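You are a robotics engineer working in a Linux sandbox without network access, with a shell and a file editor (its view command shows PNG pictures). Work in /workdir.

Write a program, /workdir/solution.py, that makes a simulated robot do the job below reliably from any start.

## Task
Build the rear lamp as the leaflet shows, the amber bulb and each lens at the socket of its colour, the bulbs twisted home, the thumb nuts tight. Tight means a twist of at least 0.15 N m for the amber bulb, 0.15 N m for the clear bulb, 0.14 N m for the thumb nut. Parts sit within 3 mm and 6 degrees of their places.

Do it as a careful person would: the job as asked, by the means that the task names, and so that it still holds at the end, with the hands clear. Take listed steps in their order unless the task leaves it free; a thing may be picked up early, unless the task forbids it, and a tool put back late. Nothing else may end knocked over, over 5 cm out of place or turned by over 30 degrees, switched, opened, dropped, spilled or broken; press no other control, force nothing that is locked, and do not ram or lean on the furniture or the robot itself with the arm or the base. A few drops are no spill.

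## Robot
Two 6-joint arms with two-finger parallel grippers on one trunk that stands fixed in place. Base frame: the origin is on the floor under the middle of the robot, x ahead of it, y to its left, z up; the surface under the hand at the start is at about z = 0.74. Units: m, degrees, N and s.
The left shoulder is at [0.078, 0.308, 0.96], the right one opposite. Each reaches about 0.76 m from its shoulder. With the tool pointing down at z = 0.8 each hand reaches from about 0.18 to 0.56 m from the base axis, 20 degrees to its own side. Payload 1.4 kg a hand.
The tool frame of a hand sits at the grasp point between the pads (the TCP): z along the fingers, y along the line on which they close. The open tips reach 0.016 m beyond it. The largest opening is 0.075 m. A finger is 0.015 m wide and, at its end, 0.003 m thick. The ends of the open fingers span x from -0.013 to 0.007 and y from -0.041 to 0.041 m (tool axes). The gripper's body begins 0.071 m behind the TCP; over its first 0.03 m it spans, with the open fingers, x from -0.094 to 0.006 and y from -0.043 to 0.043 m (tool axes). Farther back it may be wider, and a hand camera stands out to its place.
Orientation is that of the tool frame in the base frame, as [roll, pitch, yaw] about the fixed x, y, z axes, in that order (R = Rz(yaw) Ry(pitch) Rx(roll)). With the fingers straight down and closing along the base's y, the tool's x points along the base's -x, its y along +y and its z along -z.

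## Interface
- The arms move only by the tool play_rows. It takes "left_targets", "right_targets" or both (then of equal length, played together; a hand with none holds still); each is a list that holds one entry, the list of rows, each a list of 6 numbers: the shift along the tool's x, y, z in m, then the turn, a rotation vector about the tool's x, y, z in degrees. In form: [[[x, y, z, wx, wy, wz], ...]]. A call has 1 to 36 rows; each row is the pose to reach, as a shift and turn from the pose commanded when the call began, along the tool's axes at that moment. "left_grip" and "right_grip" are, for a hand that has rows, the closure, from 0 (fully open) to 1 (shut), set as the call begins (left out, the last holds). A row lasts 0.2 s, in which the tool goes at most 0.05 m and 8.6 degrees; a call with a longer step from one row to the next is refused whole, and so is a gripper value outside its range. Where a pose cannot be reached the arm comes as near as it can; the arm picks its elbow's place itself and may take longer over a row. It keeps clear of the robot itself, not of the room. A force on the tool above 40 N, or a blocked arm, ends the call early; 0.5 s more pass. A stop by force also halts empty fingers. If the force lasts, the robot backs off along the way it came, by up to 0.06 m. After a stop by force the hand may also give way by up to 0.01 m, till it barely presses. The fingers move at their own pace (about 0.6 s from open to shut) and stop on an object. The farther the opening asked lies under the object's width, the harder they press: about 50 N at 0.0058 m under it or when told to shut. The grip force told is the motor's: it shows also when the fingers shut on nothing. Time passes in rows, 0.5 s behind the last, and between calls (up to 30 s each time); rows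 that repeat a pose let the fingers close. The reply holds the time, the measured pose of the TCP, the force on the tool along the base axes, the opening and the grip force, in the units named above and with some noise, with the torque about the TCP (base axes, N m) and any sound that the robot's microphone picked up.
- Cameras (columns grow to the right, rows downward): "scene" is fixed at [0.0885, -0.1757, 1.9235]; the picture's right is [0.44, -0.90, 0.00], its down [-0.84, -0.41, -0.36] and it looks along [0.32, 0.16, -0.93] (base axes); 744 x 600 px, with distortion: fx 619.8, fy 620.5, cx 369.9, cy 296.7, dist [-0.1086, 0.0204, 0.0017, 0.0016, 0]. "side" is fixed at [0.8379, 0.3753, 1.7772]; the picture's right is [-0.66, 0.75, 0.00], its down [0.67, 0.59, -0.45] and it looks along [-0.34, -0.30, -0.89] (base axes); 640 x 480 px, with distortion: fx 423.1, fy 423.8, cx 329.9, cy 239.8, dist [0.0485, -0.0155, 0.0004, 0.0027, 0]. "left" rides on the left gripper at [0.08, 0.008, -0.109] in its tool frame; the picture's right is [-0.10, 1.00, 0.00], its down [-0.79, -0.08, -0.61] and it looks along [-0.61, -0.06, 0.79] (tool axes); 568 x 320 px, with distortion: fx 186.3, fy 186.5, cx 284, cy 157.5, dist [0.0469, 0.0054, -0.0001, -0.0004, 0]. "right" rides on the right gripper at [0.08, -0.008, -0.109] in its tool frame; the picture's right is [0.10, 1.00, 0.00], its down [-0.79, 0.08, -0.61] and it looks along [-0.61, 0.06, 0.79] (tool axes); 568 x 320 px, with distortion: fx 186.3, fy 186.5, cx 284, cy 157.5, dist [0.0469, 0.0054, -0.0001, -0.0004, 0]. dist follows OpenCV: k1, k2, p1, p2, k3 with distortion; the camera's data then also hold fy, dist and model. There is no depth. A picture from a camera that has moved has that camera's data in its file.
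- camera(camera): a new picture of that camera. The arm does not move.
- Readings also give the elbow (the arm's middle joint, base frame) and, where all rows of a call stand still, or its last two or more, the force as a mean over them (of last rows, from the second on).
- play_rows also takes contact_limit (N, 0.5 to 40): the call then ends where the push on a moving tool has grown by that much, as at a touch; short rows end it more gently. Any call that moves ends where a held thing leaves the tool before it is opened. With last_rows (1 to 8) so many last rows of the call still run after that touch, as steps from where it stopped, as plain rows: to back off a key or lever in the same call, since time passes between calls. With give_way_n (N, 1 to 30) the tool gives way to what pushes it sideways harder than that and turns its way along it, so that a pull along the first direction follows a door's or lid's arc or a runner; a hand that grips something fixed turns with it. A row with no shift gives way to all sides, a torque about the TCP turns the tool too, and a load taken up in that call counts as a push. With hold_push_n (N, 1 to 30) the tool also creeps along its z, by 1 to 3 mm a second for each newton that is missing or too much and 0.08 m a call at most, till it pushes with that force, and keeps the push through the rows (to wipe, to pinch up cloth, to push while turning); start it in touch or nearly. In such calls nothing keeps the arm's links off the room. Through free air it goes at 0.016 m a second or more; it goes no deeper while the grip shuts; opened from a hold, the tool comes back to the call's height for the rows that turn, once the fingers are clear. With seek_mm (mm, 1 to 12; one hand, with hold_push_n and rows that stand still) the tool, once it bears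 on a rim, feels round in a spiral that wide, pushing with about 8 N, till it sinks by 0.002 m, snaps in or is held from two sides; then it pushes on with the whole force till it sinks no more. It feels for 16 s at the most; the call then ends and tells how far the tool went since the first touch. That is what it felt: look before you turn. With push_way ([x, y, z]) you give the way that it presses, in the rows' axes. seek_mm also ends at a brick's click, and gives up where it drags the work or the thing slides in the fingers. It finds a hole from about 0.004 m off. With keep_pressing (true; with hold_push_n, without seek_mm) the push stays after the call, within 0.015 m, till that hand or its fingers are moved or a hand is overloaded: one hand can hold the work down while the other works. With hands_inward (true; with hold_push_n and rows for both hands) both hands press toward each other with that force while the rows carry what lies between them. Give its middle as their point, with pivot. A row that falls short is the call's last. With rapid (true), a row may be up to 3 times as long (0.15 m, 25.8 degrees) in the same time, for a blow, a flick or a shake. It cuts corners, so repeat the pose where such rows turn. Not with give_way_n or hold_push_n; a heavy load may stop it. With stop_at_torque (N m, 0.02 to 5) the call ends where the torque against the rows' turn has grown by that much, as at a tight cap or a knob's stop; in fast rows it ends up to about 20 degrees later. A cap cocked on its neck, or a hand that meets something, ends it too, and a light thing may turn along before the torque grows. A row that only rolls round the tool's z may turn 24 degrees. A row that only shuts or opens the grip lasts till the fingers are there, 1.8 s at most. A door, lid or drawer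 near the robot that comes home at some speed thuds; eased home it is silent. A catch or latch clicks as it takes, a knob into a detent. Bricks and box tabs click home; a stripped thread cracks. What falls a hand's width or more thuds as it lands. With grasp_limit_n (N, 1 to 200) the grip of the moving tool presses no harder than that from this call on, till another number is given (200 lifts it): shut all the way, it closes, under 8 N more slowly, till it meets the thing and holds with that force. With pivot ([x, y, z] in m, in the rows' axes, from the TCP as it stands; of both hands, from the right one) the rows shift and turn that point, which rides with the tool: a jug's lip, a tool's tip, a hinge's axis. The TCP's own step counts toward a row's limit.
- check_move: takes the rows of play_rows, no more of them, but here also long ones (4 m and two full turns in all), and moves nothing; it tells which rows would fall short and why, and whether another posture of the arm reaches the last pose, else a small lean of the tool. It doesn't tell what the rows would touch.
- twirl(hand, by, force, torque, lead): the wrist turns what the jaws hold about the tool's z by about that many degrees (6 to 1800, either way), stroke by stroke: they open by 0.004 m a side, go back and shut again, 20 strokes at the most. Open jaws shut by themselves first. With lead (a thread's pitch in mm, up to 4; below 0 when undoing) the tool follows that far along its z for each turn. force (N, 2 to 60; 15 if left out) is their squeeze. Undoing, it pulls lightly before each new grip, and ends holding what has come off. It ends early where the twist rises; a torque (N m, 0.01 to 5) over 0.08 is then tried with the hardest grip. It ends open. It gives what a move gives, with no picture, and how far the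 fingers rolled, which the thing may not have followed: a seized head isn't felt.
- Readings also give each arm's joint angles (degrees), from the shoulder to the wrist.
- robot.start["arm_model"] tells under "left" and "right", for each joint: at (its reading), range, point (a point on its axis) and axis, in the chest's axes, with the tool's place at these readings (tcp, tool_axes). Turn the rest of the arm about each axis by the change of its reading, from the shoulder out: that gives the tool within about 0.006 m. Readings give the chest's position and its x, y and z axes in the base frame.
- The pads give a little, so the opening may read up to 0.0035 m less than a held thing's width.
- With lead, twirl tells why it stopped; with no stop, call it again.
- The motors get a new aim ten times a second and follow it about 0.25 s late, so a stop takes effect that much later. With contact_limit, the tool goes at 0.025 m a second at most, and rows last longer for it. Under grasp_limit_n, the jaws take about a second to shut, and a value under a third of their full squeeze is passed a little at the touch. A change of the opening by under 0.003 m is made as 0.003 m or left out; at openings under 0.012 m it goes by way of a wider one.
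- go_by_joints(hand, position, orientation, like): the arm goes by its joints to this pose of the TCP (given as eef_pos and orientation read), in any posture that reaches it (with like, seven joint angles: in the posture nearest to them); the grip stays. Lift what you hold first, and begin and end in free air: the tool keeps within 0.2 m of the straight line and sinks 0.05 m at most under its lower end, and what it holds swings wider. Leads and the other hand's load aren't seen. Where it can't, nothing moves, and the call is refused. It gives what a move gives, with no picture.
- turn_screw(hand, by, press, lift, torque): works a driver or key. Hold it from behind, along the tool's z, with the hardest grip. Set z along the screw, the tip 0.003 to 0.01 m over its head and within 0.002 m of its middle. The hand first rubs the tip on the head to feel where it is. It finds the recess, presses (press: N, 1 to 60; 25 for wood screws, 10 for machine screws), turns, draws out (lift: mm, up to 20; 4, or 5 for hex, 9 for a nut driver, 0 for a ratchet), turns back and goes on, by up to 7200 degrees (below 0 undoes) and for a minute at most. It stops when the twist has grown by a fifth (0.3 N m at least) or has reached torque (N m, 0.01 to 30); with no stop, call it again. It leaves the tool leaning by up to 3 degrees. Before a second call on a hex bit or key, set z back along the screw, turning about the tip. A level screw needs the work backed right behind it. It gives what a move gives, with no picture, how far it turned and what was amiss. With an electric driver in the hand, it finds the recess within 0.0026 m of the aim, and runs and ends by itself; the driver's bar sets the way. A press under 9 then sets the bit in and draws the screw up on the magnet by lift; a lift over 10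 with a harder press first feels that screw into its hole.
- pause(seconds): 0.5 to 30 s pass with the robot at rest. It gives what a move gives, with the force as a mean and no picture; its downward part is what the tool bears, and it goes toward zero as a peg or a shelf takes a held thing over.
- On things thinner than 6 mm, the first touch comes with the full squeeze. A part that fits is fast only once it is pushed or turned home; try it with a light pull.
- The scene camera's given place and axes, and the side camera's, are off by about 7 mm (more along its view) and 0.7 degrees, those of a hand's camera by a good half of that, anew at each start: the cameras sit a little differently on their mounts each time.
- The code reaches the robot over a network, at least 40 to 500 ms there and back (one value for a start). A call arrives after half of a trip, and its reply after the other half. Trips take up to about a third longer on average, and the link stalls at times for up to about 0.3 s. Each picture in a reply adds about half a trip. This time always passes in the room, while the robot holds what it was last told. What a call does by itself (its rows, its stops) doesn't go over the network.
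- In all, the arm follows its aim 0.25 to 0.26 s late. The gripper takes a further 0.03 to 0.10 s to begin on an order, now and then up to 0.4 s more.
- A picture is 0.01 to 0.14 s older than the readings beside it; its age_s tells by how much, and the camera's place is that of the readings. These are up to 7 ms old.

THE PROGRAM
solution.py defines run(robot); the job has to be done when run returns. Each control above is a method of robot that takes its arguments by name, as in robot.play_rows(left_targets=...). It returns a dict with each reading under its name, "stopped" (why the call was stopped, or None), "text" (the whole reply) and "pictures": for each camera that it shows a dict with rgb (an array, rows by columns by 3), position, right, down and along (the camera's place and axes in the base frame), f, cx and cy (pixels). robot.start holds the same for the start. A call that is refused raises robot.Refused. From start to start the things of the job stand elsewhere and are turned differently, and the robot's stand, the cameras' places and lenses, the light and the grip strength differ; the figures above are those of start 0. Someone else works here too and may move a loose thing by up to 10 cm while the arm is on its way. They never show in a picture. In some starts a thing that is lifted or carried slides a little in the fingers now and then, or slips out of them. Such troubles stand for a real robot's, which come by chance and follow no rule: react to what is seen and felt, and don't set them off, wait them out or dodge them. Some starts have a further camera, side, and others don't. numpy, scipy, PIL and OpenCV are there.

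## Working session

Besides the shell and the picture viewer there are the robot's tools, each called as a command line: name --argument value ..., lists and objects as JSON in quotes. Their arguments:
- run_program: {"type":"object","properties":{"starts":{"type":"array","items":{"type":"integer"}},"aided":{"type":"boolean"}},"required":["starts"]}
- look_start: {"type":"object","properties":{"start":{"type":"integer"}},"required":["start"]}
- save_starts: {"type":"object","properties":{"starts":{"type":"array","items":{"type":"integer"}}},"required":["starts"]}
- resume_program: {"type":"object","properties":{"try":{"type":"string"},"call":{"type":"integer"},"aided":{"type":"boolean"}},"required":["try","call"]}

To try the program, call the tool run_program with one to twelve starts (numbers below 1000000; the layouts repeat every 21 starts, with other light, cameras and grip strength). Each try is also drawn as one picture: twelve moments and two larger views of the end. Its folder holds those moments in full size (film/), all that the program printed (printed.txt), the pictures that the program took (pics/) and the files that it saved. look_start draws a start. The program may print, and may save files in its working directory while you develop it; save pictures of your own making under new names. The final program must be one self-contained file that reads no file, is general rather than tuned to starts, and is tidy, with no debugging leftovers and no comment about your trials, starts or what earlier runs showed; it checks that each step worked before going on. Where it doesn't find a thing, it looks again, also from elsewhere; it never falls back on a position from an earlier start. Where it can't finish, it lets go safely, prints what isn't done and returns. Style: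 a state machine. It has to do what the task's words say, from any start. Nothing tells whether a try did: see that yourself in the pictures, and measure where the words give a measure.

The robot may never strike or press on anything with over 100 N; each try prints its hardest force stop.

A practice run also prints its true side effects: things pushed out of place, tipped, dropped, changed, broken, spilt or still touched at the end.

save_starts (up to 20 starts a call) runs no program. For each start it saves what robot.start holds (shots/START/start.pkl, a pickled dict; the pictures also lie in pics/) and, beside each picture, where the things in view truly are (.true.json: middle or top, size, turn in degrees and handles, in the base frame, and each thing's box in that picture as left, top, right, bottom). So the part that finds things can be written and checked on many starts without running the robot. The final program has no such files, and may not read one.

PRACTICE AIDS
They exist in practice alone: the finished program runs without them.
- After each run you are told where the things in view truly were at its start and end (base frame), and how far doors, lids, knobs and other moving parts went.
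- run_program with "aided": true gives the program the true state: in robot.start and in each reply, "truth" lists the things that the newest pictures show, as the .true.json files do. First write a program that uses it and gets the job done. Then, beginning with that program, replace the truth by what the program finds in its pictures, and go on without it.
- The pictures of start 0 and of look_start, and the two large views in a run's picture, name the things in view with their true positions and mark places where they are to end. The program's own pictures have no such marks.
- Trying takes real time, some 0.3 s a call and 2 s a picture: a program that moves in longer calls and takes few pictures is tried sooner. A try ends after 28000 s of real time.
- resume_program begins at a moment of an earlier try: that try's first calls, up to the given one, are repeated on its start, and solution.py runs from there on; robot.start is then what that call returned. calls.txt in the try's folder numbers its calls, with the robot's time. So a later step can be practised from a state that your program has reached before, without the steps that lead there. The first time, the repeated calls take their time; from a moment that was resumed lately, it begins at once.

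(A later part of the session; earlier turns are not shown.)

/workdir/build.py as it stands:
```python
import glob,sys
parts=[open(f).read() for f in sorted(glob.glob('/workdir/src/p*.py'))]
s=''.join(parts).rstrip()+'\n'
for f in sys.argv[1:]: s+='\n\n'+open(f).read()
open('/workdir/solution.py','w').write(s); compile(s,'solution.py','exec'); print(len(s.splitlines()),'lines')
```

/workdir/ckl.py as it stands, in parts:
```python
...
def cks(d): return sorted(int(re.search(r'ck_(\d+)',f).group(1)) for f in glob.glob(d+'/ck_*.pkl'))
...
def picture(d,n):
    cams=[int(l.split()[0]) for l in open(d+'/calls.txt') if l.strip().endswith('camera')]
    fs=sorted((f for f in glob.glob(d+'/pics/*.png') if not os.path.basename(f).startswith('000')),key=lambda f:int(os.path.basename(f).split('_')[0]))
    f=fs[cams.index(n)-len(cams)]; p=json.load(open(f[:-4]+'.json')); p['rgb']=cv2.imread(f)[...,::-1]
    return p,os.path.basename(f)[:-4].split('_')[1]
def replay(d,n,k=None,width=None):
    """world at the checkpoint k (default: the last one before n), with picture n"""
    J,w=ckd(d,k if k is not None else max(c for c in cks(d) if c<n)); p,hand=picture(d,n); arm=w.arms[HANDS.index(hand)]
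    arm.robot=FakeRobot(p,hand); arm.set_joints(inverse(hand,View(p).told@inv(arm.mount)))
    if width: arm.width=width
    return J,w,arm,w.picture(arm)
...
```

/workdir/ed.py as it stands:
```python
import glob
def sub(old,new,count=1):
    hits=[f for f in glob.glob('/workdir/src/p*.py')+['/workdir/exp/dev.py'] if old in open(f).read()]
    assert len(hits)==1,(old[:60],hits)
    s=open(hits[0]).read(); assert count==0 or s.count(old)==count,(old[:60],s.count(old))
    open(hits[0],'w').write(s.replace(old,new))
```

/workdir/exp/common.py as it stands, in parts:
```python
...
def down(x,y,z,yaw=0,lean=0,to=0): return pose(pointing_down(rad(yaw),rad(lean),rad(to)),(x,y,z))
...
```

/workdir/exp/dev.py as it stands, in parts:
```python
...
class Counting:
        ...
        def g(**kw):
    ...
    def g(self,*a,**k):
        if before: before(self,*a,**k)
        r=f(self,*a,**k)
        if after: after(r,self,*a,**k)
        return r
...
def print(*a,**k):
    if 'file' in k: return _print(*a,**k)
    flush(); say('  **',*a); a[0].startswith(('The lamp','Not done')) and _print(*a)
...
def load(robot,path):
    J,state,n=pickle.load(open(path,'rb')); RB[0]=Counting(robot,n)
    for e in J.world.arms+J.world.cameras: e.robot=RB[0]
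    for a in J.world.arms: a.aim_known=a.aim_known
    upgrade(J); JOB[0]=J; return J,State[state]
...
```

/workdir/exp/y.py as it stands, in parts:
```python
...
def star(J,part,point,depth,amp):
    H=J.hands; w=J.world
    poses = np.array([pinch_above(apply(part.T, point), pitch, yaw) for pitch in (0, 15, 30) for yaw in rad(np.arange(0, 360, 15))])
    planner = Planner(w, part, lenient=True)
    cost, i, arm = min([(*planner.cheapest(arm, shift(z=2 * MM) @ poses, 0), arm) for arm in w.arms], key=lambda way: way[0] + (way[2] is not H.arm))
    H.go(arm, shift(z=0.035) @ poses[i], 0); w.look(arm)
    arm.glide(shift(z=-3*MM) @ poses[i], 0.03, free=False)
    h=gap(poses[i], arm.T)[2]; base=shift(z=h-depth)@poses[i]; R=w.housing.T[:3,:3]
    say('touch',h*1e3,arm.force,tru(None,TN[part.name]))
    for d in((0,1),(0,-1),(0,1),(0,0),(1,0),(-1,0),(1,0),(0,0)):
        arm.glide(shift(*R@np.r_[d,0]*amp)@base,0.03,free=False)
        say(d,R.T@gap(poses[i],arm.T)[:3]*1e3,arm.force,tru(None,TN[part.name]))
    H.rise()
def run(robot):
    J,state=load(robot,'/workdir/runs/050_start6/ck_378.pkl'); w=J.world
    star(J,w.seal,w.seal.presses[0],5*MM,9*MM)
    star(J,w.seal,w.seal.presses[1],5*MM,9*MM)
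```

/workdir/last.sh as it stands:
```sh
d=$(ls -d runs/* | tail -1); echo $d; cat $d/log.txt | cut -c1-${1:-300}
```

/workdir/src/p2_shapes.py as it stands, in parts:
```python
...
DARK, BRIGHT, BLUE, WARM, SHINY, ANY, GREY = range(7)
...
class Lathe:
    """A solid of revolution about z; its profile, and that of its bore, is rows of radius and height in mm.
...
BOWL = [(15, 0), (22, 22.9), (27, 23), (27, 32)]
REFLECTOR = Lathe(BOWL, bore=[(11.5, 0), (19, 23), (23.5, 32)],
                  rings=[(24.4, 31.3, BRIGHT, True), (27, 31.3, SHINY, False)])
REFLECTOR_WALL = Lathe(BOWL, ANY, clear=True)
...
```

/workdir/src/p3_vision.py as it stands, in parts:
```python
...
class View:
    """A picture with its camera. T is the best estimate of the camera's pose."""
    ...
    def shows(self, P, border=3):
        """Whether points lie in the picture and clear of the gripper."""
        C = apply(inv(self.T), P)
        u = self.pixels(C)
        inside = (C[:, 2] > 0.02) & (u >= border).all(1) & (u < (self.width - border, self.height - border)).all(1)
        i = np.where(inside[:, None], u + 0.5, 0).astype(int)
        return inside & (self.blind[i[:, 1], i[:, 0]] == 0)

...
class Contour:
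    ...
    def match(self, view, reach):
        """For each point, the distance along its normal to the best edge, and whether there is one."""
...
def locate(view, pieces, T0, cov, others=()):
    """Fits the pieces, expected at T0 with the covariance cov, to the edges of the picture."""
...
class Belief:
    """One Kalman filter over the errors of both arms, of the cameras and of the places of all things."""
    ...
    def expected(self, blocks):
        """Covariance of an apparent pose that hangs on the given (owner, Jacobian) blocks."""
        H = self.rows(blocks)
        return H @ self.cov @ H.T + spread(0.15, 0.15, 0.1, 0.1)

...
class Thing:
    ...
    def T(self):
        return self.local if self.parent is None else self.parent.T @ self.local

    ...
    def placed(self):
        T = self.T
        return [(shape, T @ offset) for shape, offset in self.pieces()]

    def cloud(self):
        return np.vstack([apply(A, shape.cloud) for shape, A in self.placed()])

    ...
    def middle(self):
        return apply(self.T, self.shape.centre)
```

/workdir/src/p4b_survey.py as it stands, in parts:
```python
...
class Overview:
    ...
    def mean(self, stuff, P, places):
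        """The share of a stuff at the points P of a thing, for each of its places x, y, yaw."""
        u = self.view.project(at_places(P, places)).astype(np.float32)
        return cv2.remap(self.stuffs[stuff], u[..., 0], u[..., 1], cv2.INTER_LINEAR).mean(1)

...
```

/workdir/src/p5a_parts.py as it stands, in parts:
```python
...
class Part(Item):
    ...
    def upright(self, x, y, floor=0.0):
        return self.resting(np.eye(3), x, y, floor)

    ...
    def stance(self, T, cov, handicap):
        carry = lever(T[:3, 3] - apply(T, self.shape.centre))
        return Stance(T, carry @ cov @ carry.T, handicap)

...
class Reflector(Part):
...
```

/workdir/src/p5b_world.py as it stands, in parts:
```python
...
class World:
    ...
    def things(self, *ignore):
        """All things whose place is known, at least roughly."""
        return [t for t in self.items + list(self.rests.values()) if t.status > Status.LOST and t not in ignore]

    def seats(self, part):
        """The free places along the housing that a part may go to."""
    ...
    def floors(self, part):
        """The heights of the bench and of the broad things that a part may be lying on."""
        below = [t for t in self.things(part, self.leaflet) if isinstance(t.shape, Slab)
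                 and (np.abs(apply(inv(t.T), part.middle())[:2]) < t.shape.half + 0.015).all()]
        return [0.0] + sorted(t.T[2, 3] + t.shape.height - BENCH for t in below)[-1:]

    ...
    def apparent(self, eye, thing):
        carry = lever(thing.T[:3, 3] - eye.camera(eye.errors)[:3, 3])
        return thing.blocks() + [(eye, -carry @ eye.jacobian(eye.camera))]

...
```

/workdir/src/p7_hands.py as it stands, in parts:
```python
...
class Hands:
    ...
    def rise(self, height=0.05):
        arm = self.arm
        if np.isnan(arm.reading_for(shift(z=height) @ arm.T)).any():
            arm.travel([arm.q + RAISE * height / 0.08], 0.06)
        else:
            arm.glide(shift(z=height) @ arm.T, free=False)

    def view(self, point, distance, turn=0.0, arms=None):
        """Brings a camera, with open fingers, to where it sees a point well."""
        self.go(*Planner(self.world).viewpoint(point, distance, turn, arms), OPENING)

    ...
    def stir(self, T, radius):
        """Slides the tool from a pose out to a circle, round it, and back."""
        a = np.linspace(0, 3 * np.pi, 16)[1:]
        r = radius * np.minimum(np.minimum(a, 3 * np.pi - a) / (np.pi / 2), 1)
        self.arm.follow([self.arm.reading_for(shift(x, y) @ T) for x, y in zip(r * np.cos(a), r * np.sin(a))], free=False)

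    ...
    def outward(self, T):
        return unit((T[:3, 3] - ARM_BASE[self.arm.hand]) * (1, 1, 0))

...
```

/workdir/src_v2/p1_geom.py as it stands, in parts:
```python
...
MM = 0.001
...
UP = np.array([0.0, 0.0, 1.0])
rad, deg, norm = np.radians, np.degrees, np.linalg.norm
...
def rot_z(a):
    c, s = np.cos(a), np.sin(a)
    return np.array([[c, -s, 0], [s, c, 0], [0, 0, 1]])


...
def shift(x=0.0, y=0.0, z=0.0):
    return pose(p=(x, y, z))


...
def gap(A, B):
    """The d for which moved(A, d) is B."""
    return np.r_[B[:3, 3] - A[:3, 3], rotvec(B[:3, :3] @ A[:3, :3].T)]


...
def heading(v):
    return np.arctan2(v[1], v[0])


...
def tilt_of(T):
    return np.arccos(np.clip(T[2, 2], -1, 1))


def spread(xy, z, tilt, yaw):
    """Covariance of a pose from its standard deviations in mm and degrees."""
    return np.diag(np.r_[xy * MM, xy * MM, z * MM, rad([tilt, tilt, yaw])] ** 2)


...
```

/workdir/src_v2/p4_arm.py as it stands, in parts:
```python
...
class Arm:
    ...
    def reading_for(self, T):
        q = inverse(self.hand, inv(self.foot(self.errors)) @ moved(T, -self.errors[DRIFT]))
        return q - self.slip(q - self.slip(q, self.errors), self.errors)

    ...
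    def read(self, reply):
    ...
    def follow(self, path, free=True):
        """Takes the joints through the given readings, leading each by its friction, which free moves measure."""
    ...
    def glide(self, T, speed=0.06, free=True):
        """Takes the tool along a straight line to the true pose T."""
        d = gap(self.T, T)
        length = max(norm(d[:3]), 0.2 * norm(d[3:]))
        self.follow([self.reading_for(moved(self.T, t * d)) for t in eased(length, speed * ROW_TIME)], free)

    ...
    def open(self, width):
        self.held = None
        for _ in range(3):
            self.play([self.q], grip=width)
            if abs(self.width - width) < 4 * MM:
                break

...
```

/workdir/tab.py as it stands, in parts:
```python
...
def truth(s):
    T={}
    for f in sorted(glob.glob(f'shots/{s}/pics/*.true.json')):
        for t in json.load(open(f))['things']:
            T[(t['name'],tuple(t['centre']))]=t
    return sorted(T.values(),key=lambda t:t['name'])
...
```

resume_program --try "runs/050_start6" --call 378 --aided true

```text
start 6: the program ran to its end; ended at 759 s after 42 calls; force stops 0; side effects: none; picture: runs/051_start6/film.png
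truly, at the start (base frame, m): lamp housing middle [0.631, -0.013, 0.764], turned -75.0 degrees; reflector bowl middle [0.551, 0.389, 0.764], turned -147.0 degrees; amber lens middle [0.416, -0.455, 0.759], turned -106.0 degrees; reflector bowl middle [0.452, 0.473, 0.756], turned -121.0 degrees; red lens middle [0.472, -0.202, 0.759], turned -94.0 degrees; reflector bowl middle [0.498, -0.079, 0.756], turned -81.0 degrees; clear lens middle [0.526, -0.382, 0.759], turned -85.0 degrees; blue seal middle [0.692, 0.356, 0.758], turned -78.0 degrees; chrome bezel middle [0.644, -0.377, 0.76], turned -88.0 degrees; amber bulb middle [0.483, 0.248, 0.751], turned -14.0 degrees; clear bulb middle [0.379, 0.124, 0.751], turned -98.0 degrees; clear bulb middle [0.433, 0.334, 0.769], turned -90.0 degrees; thumb nut middle [0.4, -0.268, 0.747], turned 23.0 degrees; thumb nut middle [0.437, -0.334, 0.747], turned -150.0 degrees; bulb block middle [0.433, 0.276, 0.748], turned -90.0 degrees; reflector block middle [0.546, 0.34, 0.747], turned -92.0 degrees
truly, at the end (base frame, m): lamp housing middle [0.463, 0.008, 0.764], turned -110.0 degrees; reflector bowl middle [0.456, 0.009, 0.764], turned 151.0 degrees; amber lens middle [0.416, -0.455, 0.759], turned -106.0 degrees; reflector bowl middle [0.483, 0.079, 0.764], turned 166.0 degrees; red lens middle [0.472, -0.202, 0.759], turned -94.0 degrees; reflector bowl middle [0.43, -0.059, 0.764], turned -75.0 degrees; clear lens middle [0.526, -0.382, 0.759], turned -85.0 degrees; blue seal middle [0.456, 0.01, 0.771], turned -111.0 degrees; chrome bezel middle [0.644, -0.377, 0.76], turned -88.0 degrees; amber bulb middle [0.482, 0.079, 0.777], turned -6.0 degrees; clear bulb middle [0.43, -0.059, 0.777], turned 95.0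 degrees; clear bulb middle [0.456, 0.01, 0.777], turned 118.0 degrees; thumb nut middle [0.4, -0.268, 0.747], turned 23.0 degrees; thumb nut middle [0.437, -0.334, 0.747], turned -150.0 degrees; bulb block middle [0.433, 0.276, 0.748], turned -90.0 degrees; reflector block middle [0.546, 0.34, 0.747], turned -92.0 degrees
```

```bash
cd /workdir; sh last.sh 200
```

```text
runs/051_start6
  L380 housing 0.75/354e[1,0,0]
touch 3.2996991971048217 [-1.  -0.4  3.8] lamp housing [463.   8. 764.] y-110.0 t0 blue seal [457.   9. 774.] y-111.0 t1
(0, 1) [ 3.2 10.2  3. ] [-6.5  1.7  2.7] lamp housing [463.   8. 764.] y-110.0 t0 blue seal [457.   9. 774.] y-111.0 t1
(0, -1) [ 0.7 -3.8  1. ] [ 4.9 -2.8 -1.1] lamp housing [463.   8. 764.] y-110.0 t0 blue seal [456.  10. 771.] y-111.0 t0
(0, 1) [ 2.5  9.6 -0.2] [-5.2  2.3  0.9] lamp housing [463.   8. 764.] y-110.0 t0 blue seal [456.  10. 771.] y-111.0 t0
(0, 0) [0.5 5.2 0.9] [ 4.3 -3.  -2.6] lamp housing [463.   8. 764.] y-110.0 t0 blue seal [456.  10. 771.] y-110.0 t0
(1, 0) [7.3 2.6 0.1] [-3.3  3.7  1.9] lamp housing [463.   8. 764.] y-110.0 t0 blue seal [456.  10. 771.] y-110.0 t0
(-1, 0) [-4.7  3.5  0.9] [ 3.9 -3.8 -1.6] lamp housing [463.   8. 764.] y-110.0 t0 blue seal [456.  10. 771.] y-111.0 t0
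(1, 0) [ 7.1  3.1 -0.2] [-4.1  3.9  1.5] lamp housing [463.   8. 764.] y-110.0 t0 blue seal [456.  10. 771.] y-111.0 t0
(0, 0) [3.8 2.8 0.7] [ 3.3 -4.5 -1.1] lamp housing [463.   8. 764.] y-110.0 t0 blue seal [456.  10. 771.] y-110.0 t0
  L401 housing? 0.68/340e[1,1,0] | red lens 0.92/58e[2,-1,1]
touch -0.508941375452765 [ 0.6 -0.1  2.3] lamp housing [463.   8. 764.] y-110.0 t0 blue seal [456.  10. 771.] y-110.0 t0
(0, 1) [ 2.7  9.5 -1.2] [-4.7  3.4  0.7] lamp housing [463.   8. 764.] y-110.0 t0 blue seal [456.  10. 771.] y-110.0 t0
(0, -1) [1.4 0.1 0. ] [ 3.  -3.3 -0.6] lamp housing [463.   8. 764.] y-110.0 t0 blue seal [456.  10. 771.] y-111.0 t0
(0, 1) [ 3.6 11.7 -1.1] [-5.2  3.8  3. ] lamp housing [463.   8. 764.] y-110.0 t0 blue seal [456.  10. 771.] y-111.0 t0
(0, 0) [2.5 7.9 0.1] [ 5.3 -4.1 -1.7] lamp housing [463.   8. 764.] y-110.0 t0 blue seal [456.  10. 771.] y-111.0 t0
(1, 0) [ 6.2  6.3 -0.9] [-2.3  3.8  2.7] lamp housing [463.   8. 764.] y-110.0 t0 blue seal [456.  10. 771.] y-111.0 t0
(-1, 0) [-3.6  6.6 -0.1] [ 3.5 -4.1 -2. ] lamp housing [463.   8. 764.] y-110.0 t0 blue seal [456.  10. 771.] y-111.0 t0
(1, 0) [ 6.8  4.5 -0.9] [-3.6  4.5  1.4] lamp housing [463.   8. 764.] y-110.0 t0 blue seal [456.  10. 771.] y-111.0 t0
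(0, 0) [ 5.6  4.7 -2. ] [ 0.3 -2.6  5.9] lamp housing [463.   8. 764.] y-110.0 t0 blue seal [456.  10. 771.] y-111.0 t0
```

```bash
cd /workdir; python3 - <<'EOF'
s=open('exp/y.py').read()
s=s[:s.index('def run(robot)')]+'''def run(robot):
    J,state=load(robot,'/workdir/runs/050_start2/ck_572.pkl'); w=J.world
    star(J,w.bezel,w.bezel.presses[1],6*MM,9*MM)
    star(J,w.bezel,w.bezel.presses[0],6*MM,9*MM)
'''
s=s.replace("arm.glide(shift(z=-3*MM) @ poses[i], 0.03, free=False)","arm.glide(shift(z=-1*MM) @ poses[i], 0.03, free=False)")
open('exp/y.py','w').write(s)
EOF
python3 build.py exp/dev.py exp/y.py
```

```text
2633 lines
```

resume_program --try "runs/050_start2" --call 572 --aided true

```text
start 2: the program ran to its end; ended at 1084 s after 42 calls; force stops 0; side effects: none; picture: runs/052_start2/film.png
truly, at the start (base frame, m): lamp housing middle [0.592, -0.046, 0.764], turned -25.0 degrees; reflector bowl middle [0.425, 0.377, 0.756], turned -1.0 degrees; amber lens middle [0.536, -0.542, 0.759], turned -12.0 degrees; reflector bowl middle [0.509, 0.118, 0.756], turned -58.0 degrees; red lens middle [0.582, -0.202, 0.759], turned -90.0 degrees; reflector bowl middle [0.71, 0.105, 0.756], turned 1.0 degrees; clear lens middle [0.583, -0.346, 0.759], turned -95.0 degrees; blue seal middle [0.73, 0.322, 0.758], turned -63.0 degrees; chrome bezel middle [0.696, -0.328, 0.76], turned -97.0 degrees; amber bulb middle [0.498, 0.272, 0.769], turned -85.0 degrees; clear bulb middle [0.436, 0.246, 0.751], turned -111.0 degrees; clear bulb middle [0.467, 0.465, 0.751], turned 114.0 degrees; thumb nut middle [0.463, -0.23, 0.747], turned -34.0 degrees; thumb nut middle [0.414, -0.321, 0.747], turned -170.0 degrees; bulb block middle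 [0.498, 0.272, 0.748], turned -85.0 degrees; reflector block middle [0.578, 0.306, 0.747], turned -90.0 degrees
truly, at the end (base frame, m): lamp housing middle [0.458, -0.046, 0.764], turned -106.0 degrees; reflector bowl middle [0.471, 0.027, 0.764], turned -135.0 degrees; amber lens middle [0.471, 0.027, 0.791], turned 44.0 degrees; reflector bowl middle [0.451, -0.043, 0.764], turned -112.0 degrees; red lens middle [0.451, -0.044, 0.791], turned -64.0 degrees; reflector bowl middle [0.431, -0.116, 0.764], turned -62.0 degrees; clear lens middle [0.431, -0.116, 0.791], turned -61.0 degrees; blue seal middle [0.451, -0.044, 0.771], turned -106.0 degrees; chrome bezel middle [0.451, -0.044, 0.779], turned -105.0 degrees; amber bulb middle [0.471, 0.027, 0.777], turned 160.0 degrees; clear bulb middle [0.451, -0.044, 0.777], turned 79.0 degrees; clear bulb middle [0.431, -0.115, 0.777], turned 90.0 degrees; thumb nut middle [0.463, -0.23, 0.747], turned -34.0 degrees; thumb nut middle [0.414, -0.321, 0.747], turned -170.0 degrees; bulb block middle [0.497, 0.272, 0.748], turned -85.0 degrees; reflector block middle [0.578, 0.306, 0.747], turned -90.0 degrees
```

```bash
cd /workdir; sh last.sh 200
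```

```text
runs/052_start2
  L574 housing 0.86/327e[-1,-2,0] | nut 0.84/50e[5,-1,0] | nut 1.00/36e[4,-2,0]
touch 7.846886676816656 [-1.7  0.1  8.2] lamp housing [458. -46. 764.] y-106.0 t0 chrome bezel [451. -43. 789.] y-105.0 t0
(0, 1) [-3.1  5.7  8.5] [-7.2 -1.3  6.1] lamp housing [458. -46. 764.] y-106.0 t0 chrome bezel [451. -43. 784.] y-105.0 t2
(0, -1) [-0.5 -6.   3.4] [ 2.1  0.1 -1.6] lamp housing [458. -46. 764.] y-106.0 t0 chrome bezel [451. -44. 779.] y-106.0 t0
(0, 1) [-0.3  7.9  1.9] [-3.8 -1.5  0.9] lamp housing [458. -46. 764.] y-106.0 t0 chrome bezel [451. -44. 779.] y-106.0 t0
(0, 0) [-0.1  1.5  2.2] [ 4.8  1.4 -2.2] lamp housing [458. -46. 764.] y-106.0 t0 chrome bezel [451. -44. 779.] y-106.0 t0
(1, 0) [6.4 1.4 3.1] [ 3.3  2.8 -2.4] lamp housing [458. -46. 764.] y-106.0 t0 chrome bezel [451. -44. 779.] y-106.0 t0
(-1, 0) [-8.6  0.7  2.7] [-3.  -2.6  1.1] lamp housing [458. -46. 764.] y-106.0 t0 chrome bezel [451. -44. 779.] y-106.0 t0
(1, 0) [6.2 0.7 3.4] [ 3.8  3.3 -1.3] lamp housing [458. -46. 764.] y-106.0 t0 chrome bezel [451. -44. 779.] y-106.0 t0
(0, 0) [1.  0.3 2. ] [-3.5 -3.   1. ] lamp housing [458. -46. 764.] y-106.0 t0 chrome bezel [451. -44. 779.] y-106.0 t0
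  L595 housing 0.74/130e[-1,-2,0]
touch 2.674813024035272 [ 0.3 -0.3  1.9] lamp housing [458. -46. 764.] y-106.0 t0 chrome bezel [451. -44. 779.] y-106.0 t0
(0, 1) [-2.5  7.8 -0.1] [-6.8 -5.7  1.3] lamp housing [458. -46. 764.] y-106.0 t0 chrome bezel [452. -44. 779.] y-106.0 t0
(0, -1) [-3.  -4.1  0.3] [ 6.2  5.1 -0.3] lamp housing [458. -46. 764.] y-106.0 t0 chrome bezel [451. -44. 779.] y-105.0 t0
(0, 1) [-2.5  7.3 -0.1] [-6.2 -5.4  0.5] lamp housing [458. -46. 764.] y-106.0 t0 chrome bezel [451. -44. 779.] y-105.0 t0
(0, 0) [-1.7  4.8  0.5] [ 4.4  4.7 -0.6] lamp housing [458. -46. 764.] y-106.0 t0 chrome bezel [451. -44. 779.] y-105.0 t0
(1, 0) [3.9 2.4 0.3] [ 3.5  2.8 -1.5] lamp housing [458. -46. 764.] y-106.0 t0 chrome bezel [451. -44. 779.] y-105.0 t0
(-1, 0) [-8.7  3.1 -0.1] [-6.3 -7.1  1.1] lamp housing [458. -46. 764.] y-106.0 t0 chrome bezel [451. -44. 779.] y-105.0 t0
(1, 0) [3.  0.2 0.3] [ 5.3  6.3 -1.4] lamp housing [458. -46. 764.] y-106.0 t0 chrome bezel [451. -45. 779.] y-105.0 t0
(0, 0) [-1.   1.3 -0.3] [-5.9 -6.7  1.3] lamp housing [458. -46. 764.] y-106.0 t0 chrome bezel [451. -44. 779.] y-105.0 t0
```

```bash
cd /workdir; cat > e6.py <<'EOF'
from ed import sub
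sub('''        """Feels a point with the shut fingertips; while it is too high, draws it by how far it is off, and stirs."""
''','''        """Sets the shut fingertips on a point that is off as given, and rubs it to and fro across its place,
        where it can drop in. Tells whether it is down."""
''')
sub('''        arm.glide(shift(*off[:2], -3 * MM) @ poses[i], 0.03, free=False)
        for radius in (2.5 * MM, 5 * MM):
            height = gap(poses[i], arm.T)[2]
            if height > 3.5 * MM:
                self.stir(shift(z=height - 8 * MM) @ poses[i], radius)
        height = gap(poses[i], arm.T)[2]
        self.rise()
        return height < 3.5 * MM
''','''        arm.glide(shift(*off[:2], -2 * MM) @ poses[i], 0.03, free=False)
        way = heading(-off if norm(off[:2]) > 3 * MM else self.world.housing.T[:3, 1])
        centre = shift(*self.outward(poses[i]) * -3 * MM) @ poses[i]
        height = gap(poses[i], arm.T)[2]
        for turn in rad([0, 45, 90]):
            if height > 2 * MM or turn == 0 and isinstance(part, Plate):
                strokes = part.rub * CROSS @ rot_z(way + turn).T + UP * (height - 5.5 * MM)
                arm.follow(arm.reading_for(np.array([shift(*p) for p in strokes]) @ centre), free=False)
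                arm.glide(shift(z=-2 * MM) @ centre, 0.03, free=False)
                height = gap(poses[i], arm.T)[2]
        self.rise()
        return height < 3.5 * MM
''')
sub('''TIGHT, SNUG, RUBBING =''','''SWING = np.sin(np.arange(1, 16) * np.pi / 5)
CROSS = np.vstack([np.outer(SWING, axis) for axis in np.eye(3)[:2]])
TIGHT, SNUG, RUBBING =''')
sub('''    side_tilt, presses, details = None, (), []
''','''    side_tilt, details = None, []
    presses, rub, most_nudges = (), 0.0, 0
''')
sub('''        return bool(self.presses) and self.nudges < 3
''','''        return self.nudges < self.most_nudges
''')
sub('''    presses = [(0, 0, 38 * MM)]
''','''    presses, rub, most_nudges = [(0, 0, 38 * MM)], 6 * MM, 3
''')
sub('''    in_hand, in_seat = spread(1.5, 1, 1.5, 1.5), spread(0.8, 0.4, 0.08, 0.3)
''','''    in_hand, in_seat = spread(1.5, 1, 1.5, 1.5), spread(0.8, 0.4, 0.08, 0.3)
    rub, most_nudges = 10 * MM, 16
''')
sub('''        for x in self.seats(part) if part.nudges < 4 else ():''','''        for x in self.seats(part) if part.nudges < max(4, part.most_nudges) else ():''')
sub('''for x in (-120, 120)]''','''for x in (-118, 118)]''')
EOF
python3 e6.py; grep -n "" runs/050_start3/log.txt | sed -n '/FETCH thumb nut/,$p' | head -60 | cut -c1-200; grep -n "" runs/050_start4/log.txt | sed -n '/left the tool/,$p' | head -30 | cut -c1-200;  grep -n "" runs/050_start2/log.txt | grep -B12 -A3 "is not where" | head -70 | cut -c1-200
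```

```text
287:FETCH thumb nut @489 t945
288:  pick thumb nut [ 325.8 -220.6  747.1] right cost 1.2 lean 0 pitch 0 -> [277.5 -82.9 791.2]
289:  L492 housing 0.82/146e[0,-1,0] | nut 1.00/32e[0,0,0] | nut 1.00/37e[1,-1,0]
290:  L494 housing 0.81/164e[0,-1,0] | nut 1.00/34e[0,0,0] | nut 0.97/45e[1,-1,0]
291:  settled [ 1.4  0.6 -0. ] 1
292:  shut 18.9 27.1 z20
293:  L501 nut 1.00/27e[1,1,0]t0/2
294:FIT thumb nut @501 t962
295:  L503 housing 0.79~0.81/81e[-1,-1,0] | nut 1.00/27e[0,-1,1]t1/2
296:  L505 nut 0.99/48e[0,0,0] | housing 0.72/87e[-1,-1,0] | nut 0.77/27e[-1,-1,1]t3/0
297:  settled [-0.5  0.  -0.4] 3
298:  stir [0.8 1.6 3.6] [ 1.4 -0.1  7.6]
299:  stir [0.9 1.  3.4] [1.2 3.1 1.5]
300:  release thumb nut off [-0.1  0.4  1.2] tilt 0.4 F [1.9 2.9 1.4]
301:  L512 housing 0.68/85e[-1,-1,0] | nut 0.94/49e[0,0,0] | nut? 0.46~0.38/25e[0,-2,0]
302:TURN thumb nut @514 t989
303:  turn thumb nut right 0 115 -65
304:  L516 housing 0.77~0.77/344e[-1,-1,0]
305:  L518 housing 0.69~0.68/314e[0,-1,0]
306:  shut 18.7 47.3 z69
307:  torque 3 9 3 5 w 18.6 turned 173
308:  shut 18.9 47.3 z69
309:  torque 2 6 8 6 w 18.9 turned 346
310:  shut 18.9 47.2 z68
311:  torque 2 7 6 6 w 18.7 turned 519
312:  L543 housing 0.68~0.68/313e[1,0,0]
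313:  shut 18.2 45.5 z66
314:  torque 8 5 4 5 w 18.2 turned 692
315:  shut 18.4 46.7 z67
316:  torque 4 8 7 5 w 18.2 turned 865
317:  shut 18.6 46.7 z66
318:  torque 3 6 10 5 w 18.6 turned 1038
319:  L568 housing 0.69~0.69/309e[0,0,0]
320:  shut 18.9 46.8 z66
321:  torque 4 8 5 4 w 18.9 turned 1211
322:  shut 18.9 47.2 z65
323:  torque 3 10 6 11 w 18.9 turned 1384
324:  shut 18.6 46.9 z65
325:  torque 3 7 5 6 w 18.6 turned 1557
326:  L593 housing 0.69~0.69/308e[-1,0,0]
327:  shut 18.1 45.3 z65
328:  torque 5 9 7 4 w 18.1 turned 1730
329:  shut 18.6 47.3 z65
330:  torque 8 6 7 8 7 8 5 6 3 8 w 18.2 turned 1903
331:  shut 18.7 46.9 z64
332:  torque 3 8 3 8 5 3 6 7 5 7 6 5 6 7 w 18.6 turned 2076
333:  L634 housing 0.70~0.71/305e[0,1,0]
334:  shut 18.6 46.0 z65
335:  torque 0 6 9 7 6 11 11 12 15 20 21 21 24 w 18.6 turned 2164
336:FETCH thumb nut @651 t1241
337:  pick thumb nut [ 434.8 -164.3  746.8] right cost 4.9 lean 30 pitch 30 -> [507.   71.1 791.6]
338:  L654 housing 0.71/198e[0,-1,0] | nut 1.00/48e[0,0,0]
339:  L656 housing 0.75/200e[-1,-1,0] | nut 0.88/51e[0,-1,0]
340:  settled [-1.2 -0.4  0.6] 0
341:  shut 18.4 28.5 z21
342:  L661 nut 0.67/27e[1,0,0]t0/2
343:FIT thumb nut @661 t1255
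344:  L663 housing 0.60~0.70/115e[-1,-1,0] | nut 0.77/28e[-1,1,-1]t2/5
345:  settled [-1.4  0.2 -0.6] 0
346:  L665 housing 0.61/113e[-1,-1,0] | nut 0.86/27e[0,1,-2]t6/3
300:  ** fit: the right arm stopped: stopped in row 1 (right hand): the held thing left the tool; the commanded pose is now the measured one
301:RECOVER amber lens @515 t967
302:  ** recover: the amber lens slipped out
303:RECOVER amber lens @517 t970
304:INSPECT amber lens @518 t971
305:  !! 519 right hand out of reach, approached as far as the arm can: row 1 (row 1: the arm can't take that pose from this posture; short by 0.044 m and 3.0 degrees)
306:  L522 bezel 0.71/193e[-11,3,0] | amber lens 0.85~0.88/120e[-1,0,0]
307:FETCH amber lens @522 t975
308:  pick amber lens [ 533.5 -602.6  759.2] right cost 1.9 lean 26 pitch 25 -> [455.7 -45.5 775.9]
309:  L525 bezel 0.85/187e[-10,3,0] | amber lens 0.82/156e[-3,2,0]
310:  L527 amber lens 0.79~0.82/149e[-2,2,0]
311:  settled [0.2 1.7 0. ] 0
312:  shut 57.6 26.1 z28
313:  L533 amber lens 0.97/106e[-3,2,2]t2/2
314:FIT amber lens @533 t986
315:  L536 housing 0.71~0.71/124e[-2,2,0] | amber lens 0.78/105e[-2,2,1]t4/0
316:  L538 housing 0.62/125e[-2,3,0] | amber lens 0.79/105e[-2,2,0]t4/0
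317:  settled [ 0.5 -0.1  0.3] 1
318:  release amber lens off [0.7 0.9 1.4] tilt 0.1 F [ 1.3 -1.2  1.2]
319:CHECK amber lens @542 t1005
320:  seated 0.89 d1.3 [-0.1  1.2  0.6] t0
321:  astray 0.88 d2.1 [-0.1  1.1  1.1] t1
322:  L545 housing 0.85/268e[-1,2,0] | amber lens 0.89~0.88/132e[-2,2,1]
323:FETCH bezel @545 t1009
324:  pick bezel [ 701.  -483.7  759.7] right cost 13.6 lean 46 pitch 45 -> [ 469.1 -117.8  808.6]
325:  L550 bezel 0.80>0.98/355e[-4,2,0]
326:  L552 bezel 0.98/343e[-4,2,0]
327:  settled [-0.3 -0.5  1.1] 5
328:  shut 15.0 36.0 z30
329:  L562 bezel 0.93/302e[1,1,-2]t2/5
77:FETCH reflector @122 t245
78:  pick reflector [423.8 375.3 751.2] left cost 1.8 lean 23 pitch 5 -> [444.8  24.8 750.9]
79:  L124 refl 0.72/170e[-8,-1,0] | refl 0.55>0.72/218e[-4,-1,0]
80:FETCH reflector @125 t252
81:  pick reflector [420.9 375.6 756.2] left cost 1.8 lean 5 pitch 5 -> [444.9  24.8 750.9]
82:  L127 seal 0.76/131e[-5,1,0] | refl 0.53>0.64/211e[-1,-1,-4]t0/17
83:FETCH reflector @128 t257
84:  pick reflector [423.8 375.9 751.8] left cost 1.8 lean 22 pitch 5 -> [444.4  24.8 750.9]
85:  L130 refl 0.73/140e[-7,-1,0] | refl 0.61>0.73/213e[-4,-1,0]
86:FETCH reflector @131 t263
87:  pick reflector [421.  375.9 756.2] left cost 1.8 lean 5 pitch 5 -> [444.5  24.8 750.9]
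88:  L133 seal 0.76/127e[-5,1,0] | refl? 0.54>0.54/65e[-4,-1,0]
89:  ** fetch: the reflector is not where it was
90:RECOVER reflector @133 t266
91:INSPECT reflector @135 t270
92:  L137 refl? 0.59/289e[-7,-1,0] | refl? 0.42>0.52/197e[-4,-1,0]
93:  L139 refl 0.61~0.62/201e[-5,-2,0]
94:FETCH reflector @139 t277
95:  pick reflector [420.1 375.2 756.3] left cost 1.8 lean 5 pitch 5 -> [444.5  24.9 750.9]
96:  L142 refl? 0.59/294e[-7,-1,0] | refl 0.41>0.58/207e[-3,-2,-1]t0/13
97:FETCH reflector @143 t287
98:  pick reflector [422.5 375.4 755.2] left cost 1.8 lean 17 pitch 5 -> [444.5  24.9 750.9]
99:  L145 seal 0.98/351e[-5,1,0] | refl 0.53>0.59/208e[-4,-1,0]
100:FETCH reflector @146 t295
101:  pick reflector [420.7 375.6 756.1] left cost 1.8 lean 6 pitch 5 -> [444.5  24.8 750.9]
102:  L148 refl? 0.59/294e[-7,-1,0] | refl? 0.47>0.54/64e[-4,-1,0]
103:  ** fetch: the reflector is not where it was
104:RECOVER reflector @148 t299
105:INSPECT reflector @150 t304
106:  L152 seal 1.00/276e[-5,1,0] | refl 0.47>0.65/197e[0,5,5]t0/59
--
140:FIT reflector @198 t394
141:  L200 housing 0.97/199e[0,-2,0] | refl 0.71/178e[0,-3,-1]t2/1
142:  L202 housing 0.94/210e[0,-2,0] | refl 0.77/177e[-1,-2,0]t2/0
143:  settled [0.  1.2 0.3] 0
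144:  release reflector off [1.1 0.1 5.6] tilt 0.2 F [1.5 0.2 6.4]
145:CHECK reflector @208 t417
146:  seated 0.93 d0.9 [ 0.1  0.6 -0.2] t0
147:  astray 0.93 d1.6 [ 0.7  1.1 -0.8] t0
148:  L211 housing 0.94/280e[0,-1,0] | refl 0.93~0.93/187e[-1,-1,0]
149:FETCH reflector @211 t420
150:  pick reflector [705.3 108.4 756. ] left cost 5.0 lean 50 pitch 50 -> [618. 102. 740.]
151:  L214 refl? 0.45>0.52/222e[-5,3,0]
152:  ** fetch: the reflector is not where it was
153:RECOVER reflector @214 t425
154:INSPECT reflector @216 t430
155:  L220 seal 0.98/318e[-5,2,0] | refl 0.61~0.59/156e[-5,3,0]
```

```bash
cd /workdir; sed -n 292,299p runs/050_start4/log.txt | cut -c1-200;  sed -n '/^50[5-9] \|^51[0-9] /p' runs/050_start4/trace.txt; sed -n 347,385p runs/050_start3/log.txt | cut -c1-170; python3 t21.py 050_start2:127:0.425,0.377 050_start2:133:0.425,0.377 050_start2:145:0.425,0.377 050_start2:214:0.71,0.105; cat t21.py
```

```text
FETCH amber lens @502 t949
  pick amber lens [ 538.7 -588.1  758.8] right cost 1.6 lean 25 pitch 25 -> [455.7 -45.7 775.9]
  L505 bezel 0.83/219e[-11,3,0] | amber lens 0.83/154e[-4,2,0]
  L507 bezel? 0.64/201e[-11,3,0] | amber lens 0.80~0.80/145e[-3,2,0]
  settled [-0.5  0.9 -0.3] 2
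  shut 58.1 20.6 z28
  L514 amber lens? 0.12>0.14/110e[15,-11,31]t53/0
FIT amber lens @514 t966
506 r glide pick_up tcp [ 531.5 -585.1   48.1] inH [470.3 -17.4  48.8] lag  w 75.0 0.0 [ 0.2 -1.3  1.4] -0.01
508 r glide pick_up tcp [ 533.5 -586.1   29.1] inH [471.8 -15.5  29.8] lag  w 75.0 0.1 [-0.6 -0.5  1.6] -0.02
509 r settle pick_up tcp [ 530.  -584.3   24.8] inH [469.4 -18.6  25.5] lag  w 75.0 0.0 [-3.8  1.9  1.1] -0.04
510 r settle pick_up tcp [ 534.  -583.4   27.9] inH [469.2 -14.5  28.6] lag  w 75.0 0.2 [-1.8  1.6  2.2] -0.05
511 r shut pick_up tcp [ 534.8 -583.7   28.1] inH [469.5 -13.8  28.8] lag  w 58.1 21.2 [ 2.3 -1.   0.5] -0.03
512 r shut pick_up tcp [ 534.9 -583.6   28.1] inH [469.5 -13.7  28.8] lag  w 58.1 20.6 [ 1.7 -0.9 -0.1] 0.0
513 r glide rise tcp [ 535.8 -584.2   77.9] inH [473.6  -9.   50.5] lag  w 58.5 0.1 [ 0.6  0.6 -3. ] 0.0
515 r travel go tcp [ 535.6 -583.7   79.1] inH [473.1  -9.   51.7] lag  w 42.2 0.1 [ 1.5 -1.2 -1.9] -0.03
516 r resync glide tcp [ 536.3 -583.3   79.5] inH [472.8  -8.3  52.1] lag  w 26.0 0.0 [-0.3  0.5  0.1] -0.02
517 r glide rise tcp [ 538.9 -585.3  135.1] inH [475.3  -6.  107.8] lag  w 0.0 28.4 [-1.1  1.5 -2.7] 0.0
518 r open recover tcp [ 551.9 -593.2  239.1] inH [481.2   0.4 240. ] lag  w 14.1 0.0 [-1.8  1.5  1.1] -0.01
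519 r open go tcp [ 540.9 -586.5  221. ] inH [472.8  -9.1 221.7] lag  w 75.0 0.0 [-2.6  1.1 -0.3] -0.01
  stir [0.9 2.2 7.8] [-0.8 -0.6  2. ]
  ** fit: the right arm cannot reach that far
RECOVER thumb nut @666 t1264
  L668 nut 0.86/28e[1,2,-2]t6/6
FIT thumb nut @668 t1266
  ** fit: there is no way to bring the thumb nut to its seat
RECOVER thumb nut @668 t1266
  L669 nut 0.90/26e[1,2,-3]t6/8
  L671 nut 0.95/26e[3,1,-3]t14/1
  release thumb nut off [ 0.   0.  -1.2] tilt 0.2 F [-0.7  0.6  4.2]
  L675 nut 1.00/44e[2,0,0]
INSPECT housing @675 t1275
  L678 housing 0.69~0.69/282e[1,-1,0]
FETCH thumb nut @678 t1280
  pick thumb nut [ 480.7 -140.9  747. ] right cost 6.5 lean 30 pitch 30 -> [508.2  69.  791.3]
  L682 housing 0.76/166e[1,-1,0] | nut 1.00/48e[1,0,0]
  L684 housing 0.85/172e[1,-1,0] | nut 0.85/51e[2,0,0]
  settled [0.1 0.9 0.9] 0
  shut 18.2 28.0 z22
  L690 nut 0.69/28e[2,0,0]t0/2
FIT thumb nut @690 t1295
  L692 housing 0.75~0.19/108e[1,0,0] | nut 0.73/28e[1,1,-1]t2/3
  settled [-2.2 -0.5 -1. ] 0
  L694 housing 0.70/103e[1,0,0] | nut 0.95/29e[1,0,-1]t5/4
  stir [-0.3  1.3  6.3] [0.4 1.1 1.5]
  ** fit: the right arm cannot reach that far
RECOVER thumb nut @695 t1304
  L697 nut 1.00/28e[1,1,-1]t6/6
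FIT thumb nut @697 t1306
  ** fit: there is no way to bring the thumb nut to its seat
RECOVER thumb nut @697 t1306
  L699 nut 1.00/28e[2,2,-1]t6/8
  L701 nut 1.00/26e[4,1,-4]t14/2
  release thumb nut off [0.  0.  0.3] tilt 0.7 F [-1.2  0.6  2.2]
  L705 nut 1.00/44e[3,1,0]
INSPECT housing @705 t1318
  L708 housing 0.75~0.75/165e[1,0,0]
FETCH thumb nut @708 t1322
  pick thumb nut [ 482.9 -139.5  747. ] right cost 2.1 lean 0 pitch 0 -> [324.  80. 740.]
from ckl import *
# crops round a thing: RUN:CALL:x,y (mm, believed frame)
ims=[]
for a in sys.argv[1:]:
    r,n,xy=a.split(':'); d=glob.glob(f'runs/{r}')[0]; n=int(n); x,y=[float(v)*MM for v in xy.split(',')]
    J,w,arm,view=replay(d,n); u=view.project(np.array([[x,y,BENCH+.02]]))[0].astype(int); u=np.clip(u,35,(533,285))
    c=(u[0]-35,u[1]-35,u[0]+35,u[1]+35)
    im=draw(view,[],5,c); L=cv2.resize(cv2.imread(f'{d}/L_{n}.jpg')[c[1]*2:c[3]*2,c[0]*2:c[2]*2],(350,350))
    g=cv2.resize(np.dstack([ramp(view.against_bench[2],-.02,.1)*255]*3).astype(np.uint8)[c[1]:c[3],c[0]:c[2]],(350,350),interpolation=cv2.INTER_NEAREST)
    cv2.putText(L,f'{r} {n}',(5,20),0,.6,(0,255,255),2); ims.append(np.vstack([L,im,g]))
cv2.imwrite('v/m.jpg',np.hstack(ims))
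```

```bash
cd /workdir; python3 t21.py 050_start2:127:421,376 050_start2:133:421,376 050_start2:145:421,376 050_start2:214:705,108
```

```text
(no output)
```

View /workdir/v/m.jpg

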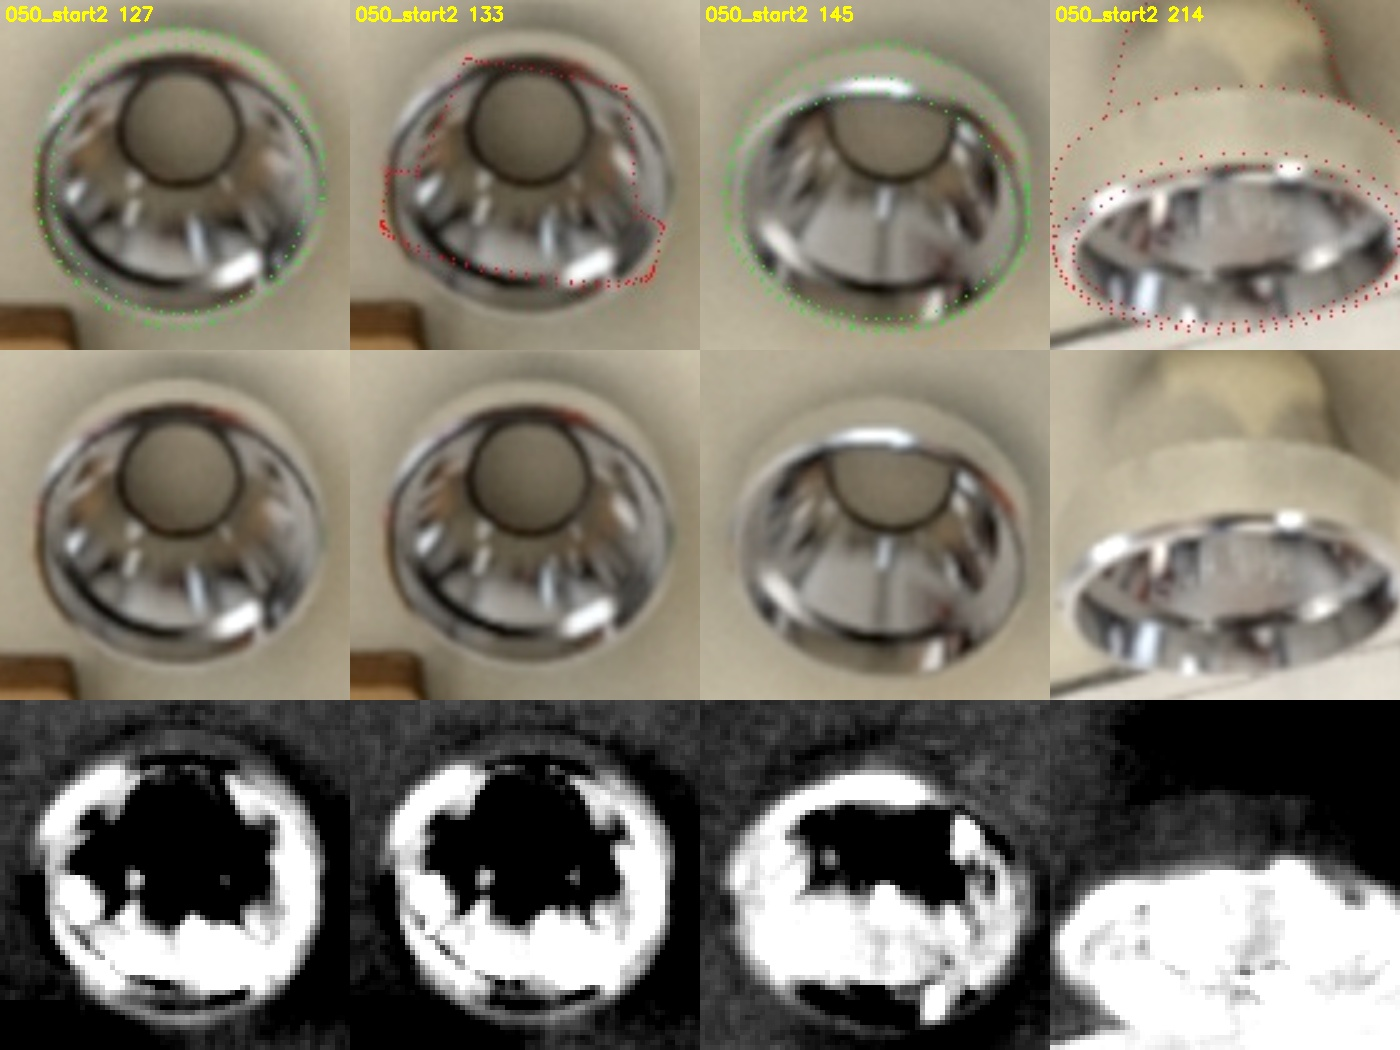

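```bash
cd /workdir; cat > b5.py <<'EOF'
# collect reflector sightings (loose, upright by truth; or held) from logs -> b5.pkl
from ckl import *
out=[]
for d in sorted(glob.glob('runs/04[39]_*')+glob.glob('runs/050_*')+glob.glob('runs/03[5-9]_*')):
    if not os.path.exists(d+'/log.txt') or not cks(d): continue
    state=None; got=0
    for l in open(d+'/log.txt'):
        if l[0].isupper(): state=l.split()[0]; item=l
        m=re.match(r'  L(\d+) ',l)
        if not m or 'refl' not in l or state not in('FETCH','INSPECT') or 'reflector' not in item: continue
        n=int(m.group(1))
        try:
            k=max(c for c in cks(d) if c<n); J,w,arm,view=replay(d,n,k)
        except Exception as e: continue
        tr=[t for t in open(d+'/trace.txt') if k<int(t.split()[0])<n]
        if any(' shut ' in t for t in tr): continue
        if tr: arm.width=float(tr[-1].split(' w ')[1].split()[0])*MM; view=w.picture(arm)
        f=glob.glob(d+'/pics/*.true.json')
        for r in w.reflectors:
            if r.status in(1,2) and r.parent is None and view.shows(r.cloud()).mean()>.8 and norm(r.middle()-view.T[:3,3])<.2:
                cov=w.belief.expected(w.apparent(arm,r)); others=[p for t in w.things(r) for p in t.placed()]
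                near=[p for p in others if norm(p[1][:3,3]-r.middle())<.25]
                out.append(dict(tag=f'{d[5:]}:{n}',pic=picture(d,n)[0],T=view.T,blind=view.blind,cov=cov,others=near,mid=r.middle(),floors=w.floors(r),tilt=deg(tilt_of(r.T)))); got+=1
    print(d,got)
pickle.dump(out[::2],open('b5.pkl','wb')); print(len(out))
EOF
time python3 b5.py | tr '\n' ' '
```

```text
Traceback (most recent call last):
  File "/workdir/b5.py", line 15, in <module>
    tr=[t for t in open(d+'/trace.txt') if k<int(t.split()[0])<n]
                   ~~~~^^^^^^^^^^^^^^^^
FileNotFoundError: [Errno 2] No such file or directory: 'runs/035_start0/trace.txt'

real	0m0.476s
user	0m0.634s
sys	0m0.040s
```

```bash
cd /workdir; sed -i "s#if not os.path.exists(d+'/log.txt')#if not os.path.exists(d+'/trace.txt')#" b5.py; time python3 b5.py | tr '\n' ' '; cat > b6.py <<'EOF'
from ckl import *
S=pickle.load(open('b5.pkl','rb')); print(len(S))
R=Reflector(Belief())
def L(rings): return Lathe(BOWL,bore=[(11.5,0),(19,23),(23.5,32)],rings=rings)
I=np.eye(4)
def base(r,z,t,inw): return Lathe([(12,0),(12,1)],rings=[(r,z,t,inw)],clear=True)
V={'old':[REFLECTOR,REFLECTOR_WALL],
 'hole':[L([(24.4,31.3,BRIGHT,True),(27,31.3,SHINY,False),(11.5,1,DARK,True)]),REFLECTOR_WALL],
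 'hole any':[L([(24.4,31.3,ANY,True),(27,31.3,SHINY,False),(11.5,1,DARK,True)]),REFLECTOR_WALL],
 'hole2':[L([(24.4,31.3,ANY,True),(27,31.3,SHINY,False),(11.5,1,DARK,True),(13,2,DARK,False)]),REFLECTOR_WALL],
 'hole2 nowall':[L([(24.4,31.3,ANY,True),(27,31.3,SHINY,False),(11.5,1,DARK,True),(13,2,DARK,False)])],
}
exec(open('b6v.py').read()) if os.path.exists('b6v.py') else 0
res={k:[] for k in V}
for s in S:
    v=View(s['pic']); v.T=s['T']; v.blind=s['blind']; x,y,_=s['mid']
    for k,shapes in V.items():
        P=[(sh,I) for sh in shapes]
        up=max((locate(v,P,st.T,s['cov']+st.cov,s['others']) for st in [R.stance(R.upright(x,y,f),spread(5,.3,.2,.1),0) for f in s['floors']]),key=lambda g:g.fit)
        st=R.stance(R.upright(x,y,0),spread(7,5,9,.1),0); le=locate(v,P,st.T,s['cov']+st.cov,s['others'])
        st=R.stance(R.upright(x+.02,y+.02,0),spread(2,.3,.2,.1),0); bad=locate(v,P,st.T,s['cov']+st.cov,s['others'])
        res[k].append((up.fit,le.fit,deg(tilt_of(le.T)),bad.fit,*(up.T[:2,3]-(x,y))*1e3))
pickle.dump(res,open('b6.pkl','wb'))
np.set_printoptions(precision=2)
for k,r in res.items():
    r=np.array(r); print(k,'fit pct',np.percentile(r[:,0],[3,10,25,50,90]),'lean wins',((r[:,1]>r[:,0]+.1)&(r[:,2]>6)).sum(),'tilt>6',(r[:,2]>6).sum(),'bad',np.percentile(r[:,3],[50,90,100]))
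EOF
time python3 b6.py
```

```text
runs/043_start1 14 runs/043_start2 25 runs/043_start3 11 runs/043_start4 7 runs/049_start2 13 runs/049_start3 21 runs/049_start4 7 runs/049_start6 9 runs/050_start2 32 runs/050_start3 15 runs/050_start4 6 runs/050_start6 7 167 84
old fit pct [0.44 0.49 0.56 0.62 0.76] lean wins 7 tilt>6 27 bad [0.18 0.22 0.33]
hole fit pct [0.42 0.47 0.53 0.6  0.75] lean wins 4 tilt>6 18 bad [0.17 0.22 0.33]
hole any fit pct [0.5  0.55 0.63 0.68 0.78] lean wins 2 tilt>6 23 bad [0.23 0.31 0.39]
hole2 fit pct [0.51 0.55 0.62 0.69 0.77] lean wins 2 tilt>6 12 bad [0.23 0.31 0.39]
hole2 nowall fit pct [0.55 0.6  0.66 0.73 0.84] lean wins 4 tilt>6 17 bad [0.22 0.3  0.44]
real	0m10.753s
user	0m10.487s
sys	0m0.580s

real	1m19.297s
user	1m44.395s
sys	0m0.787s
```

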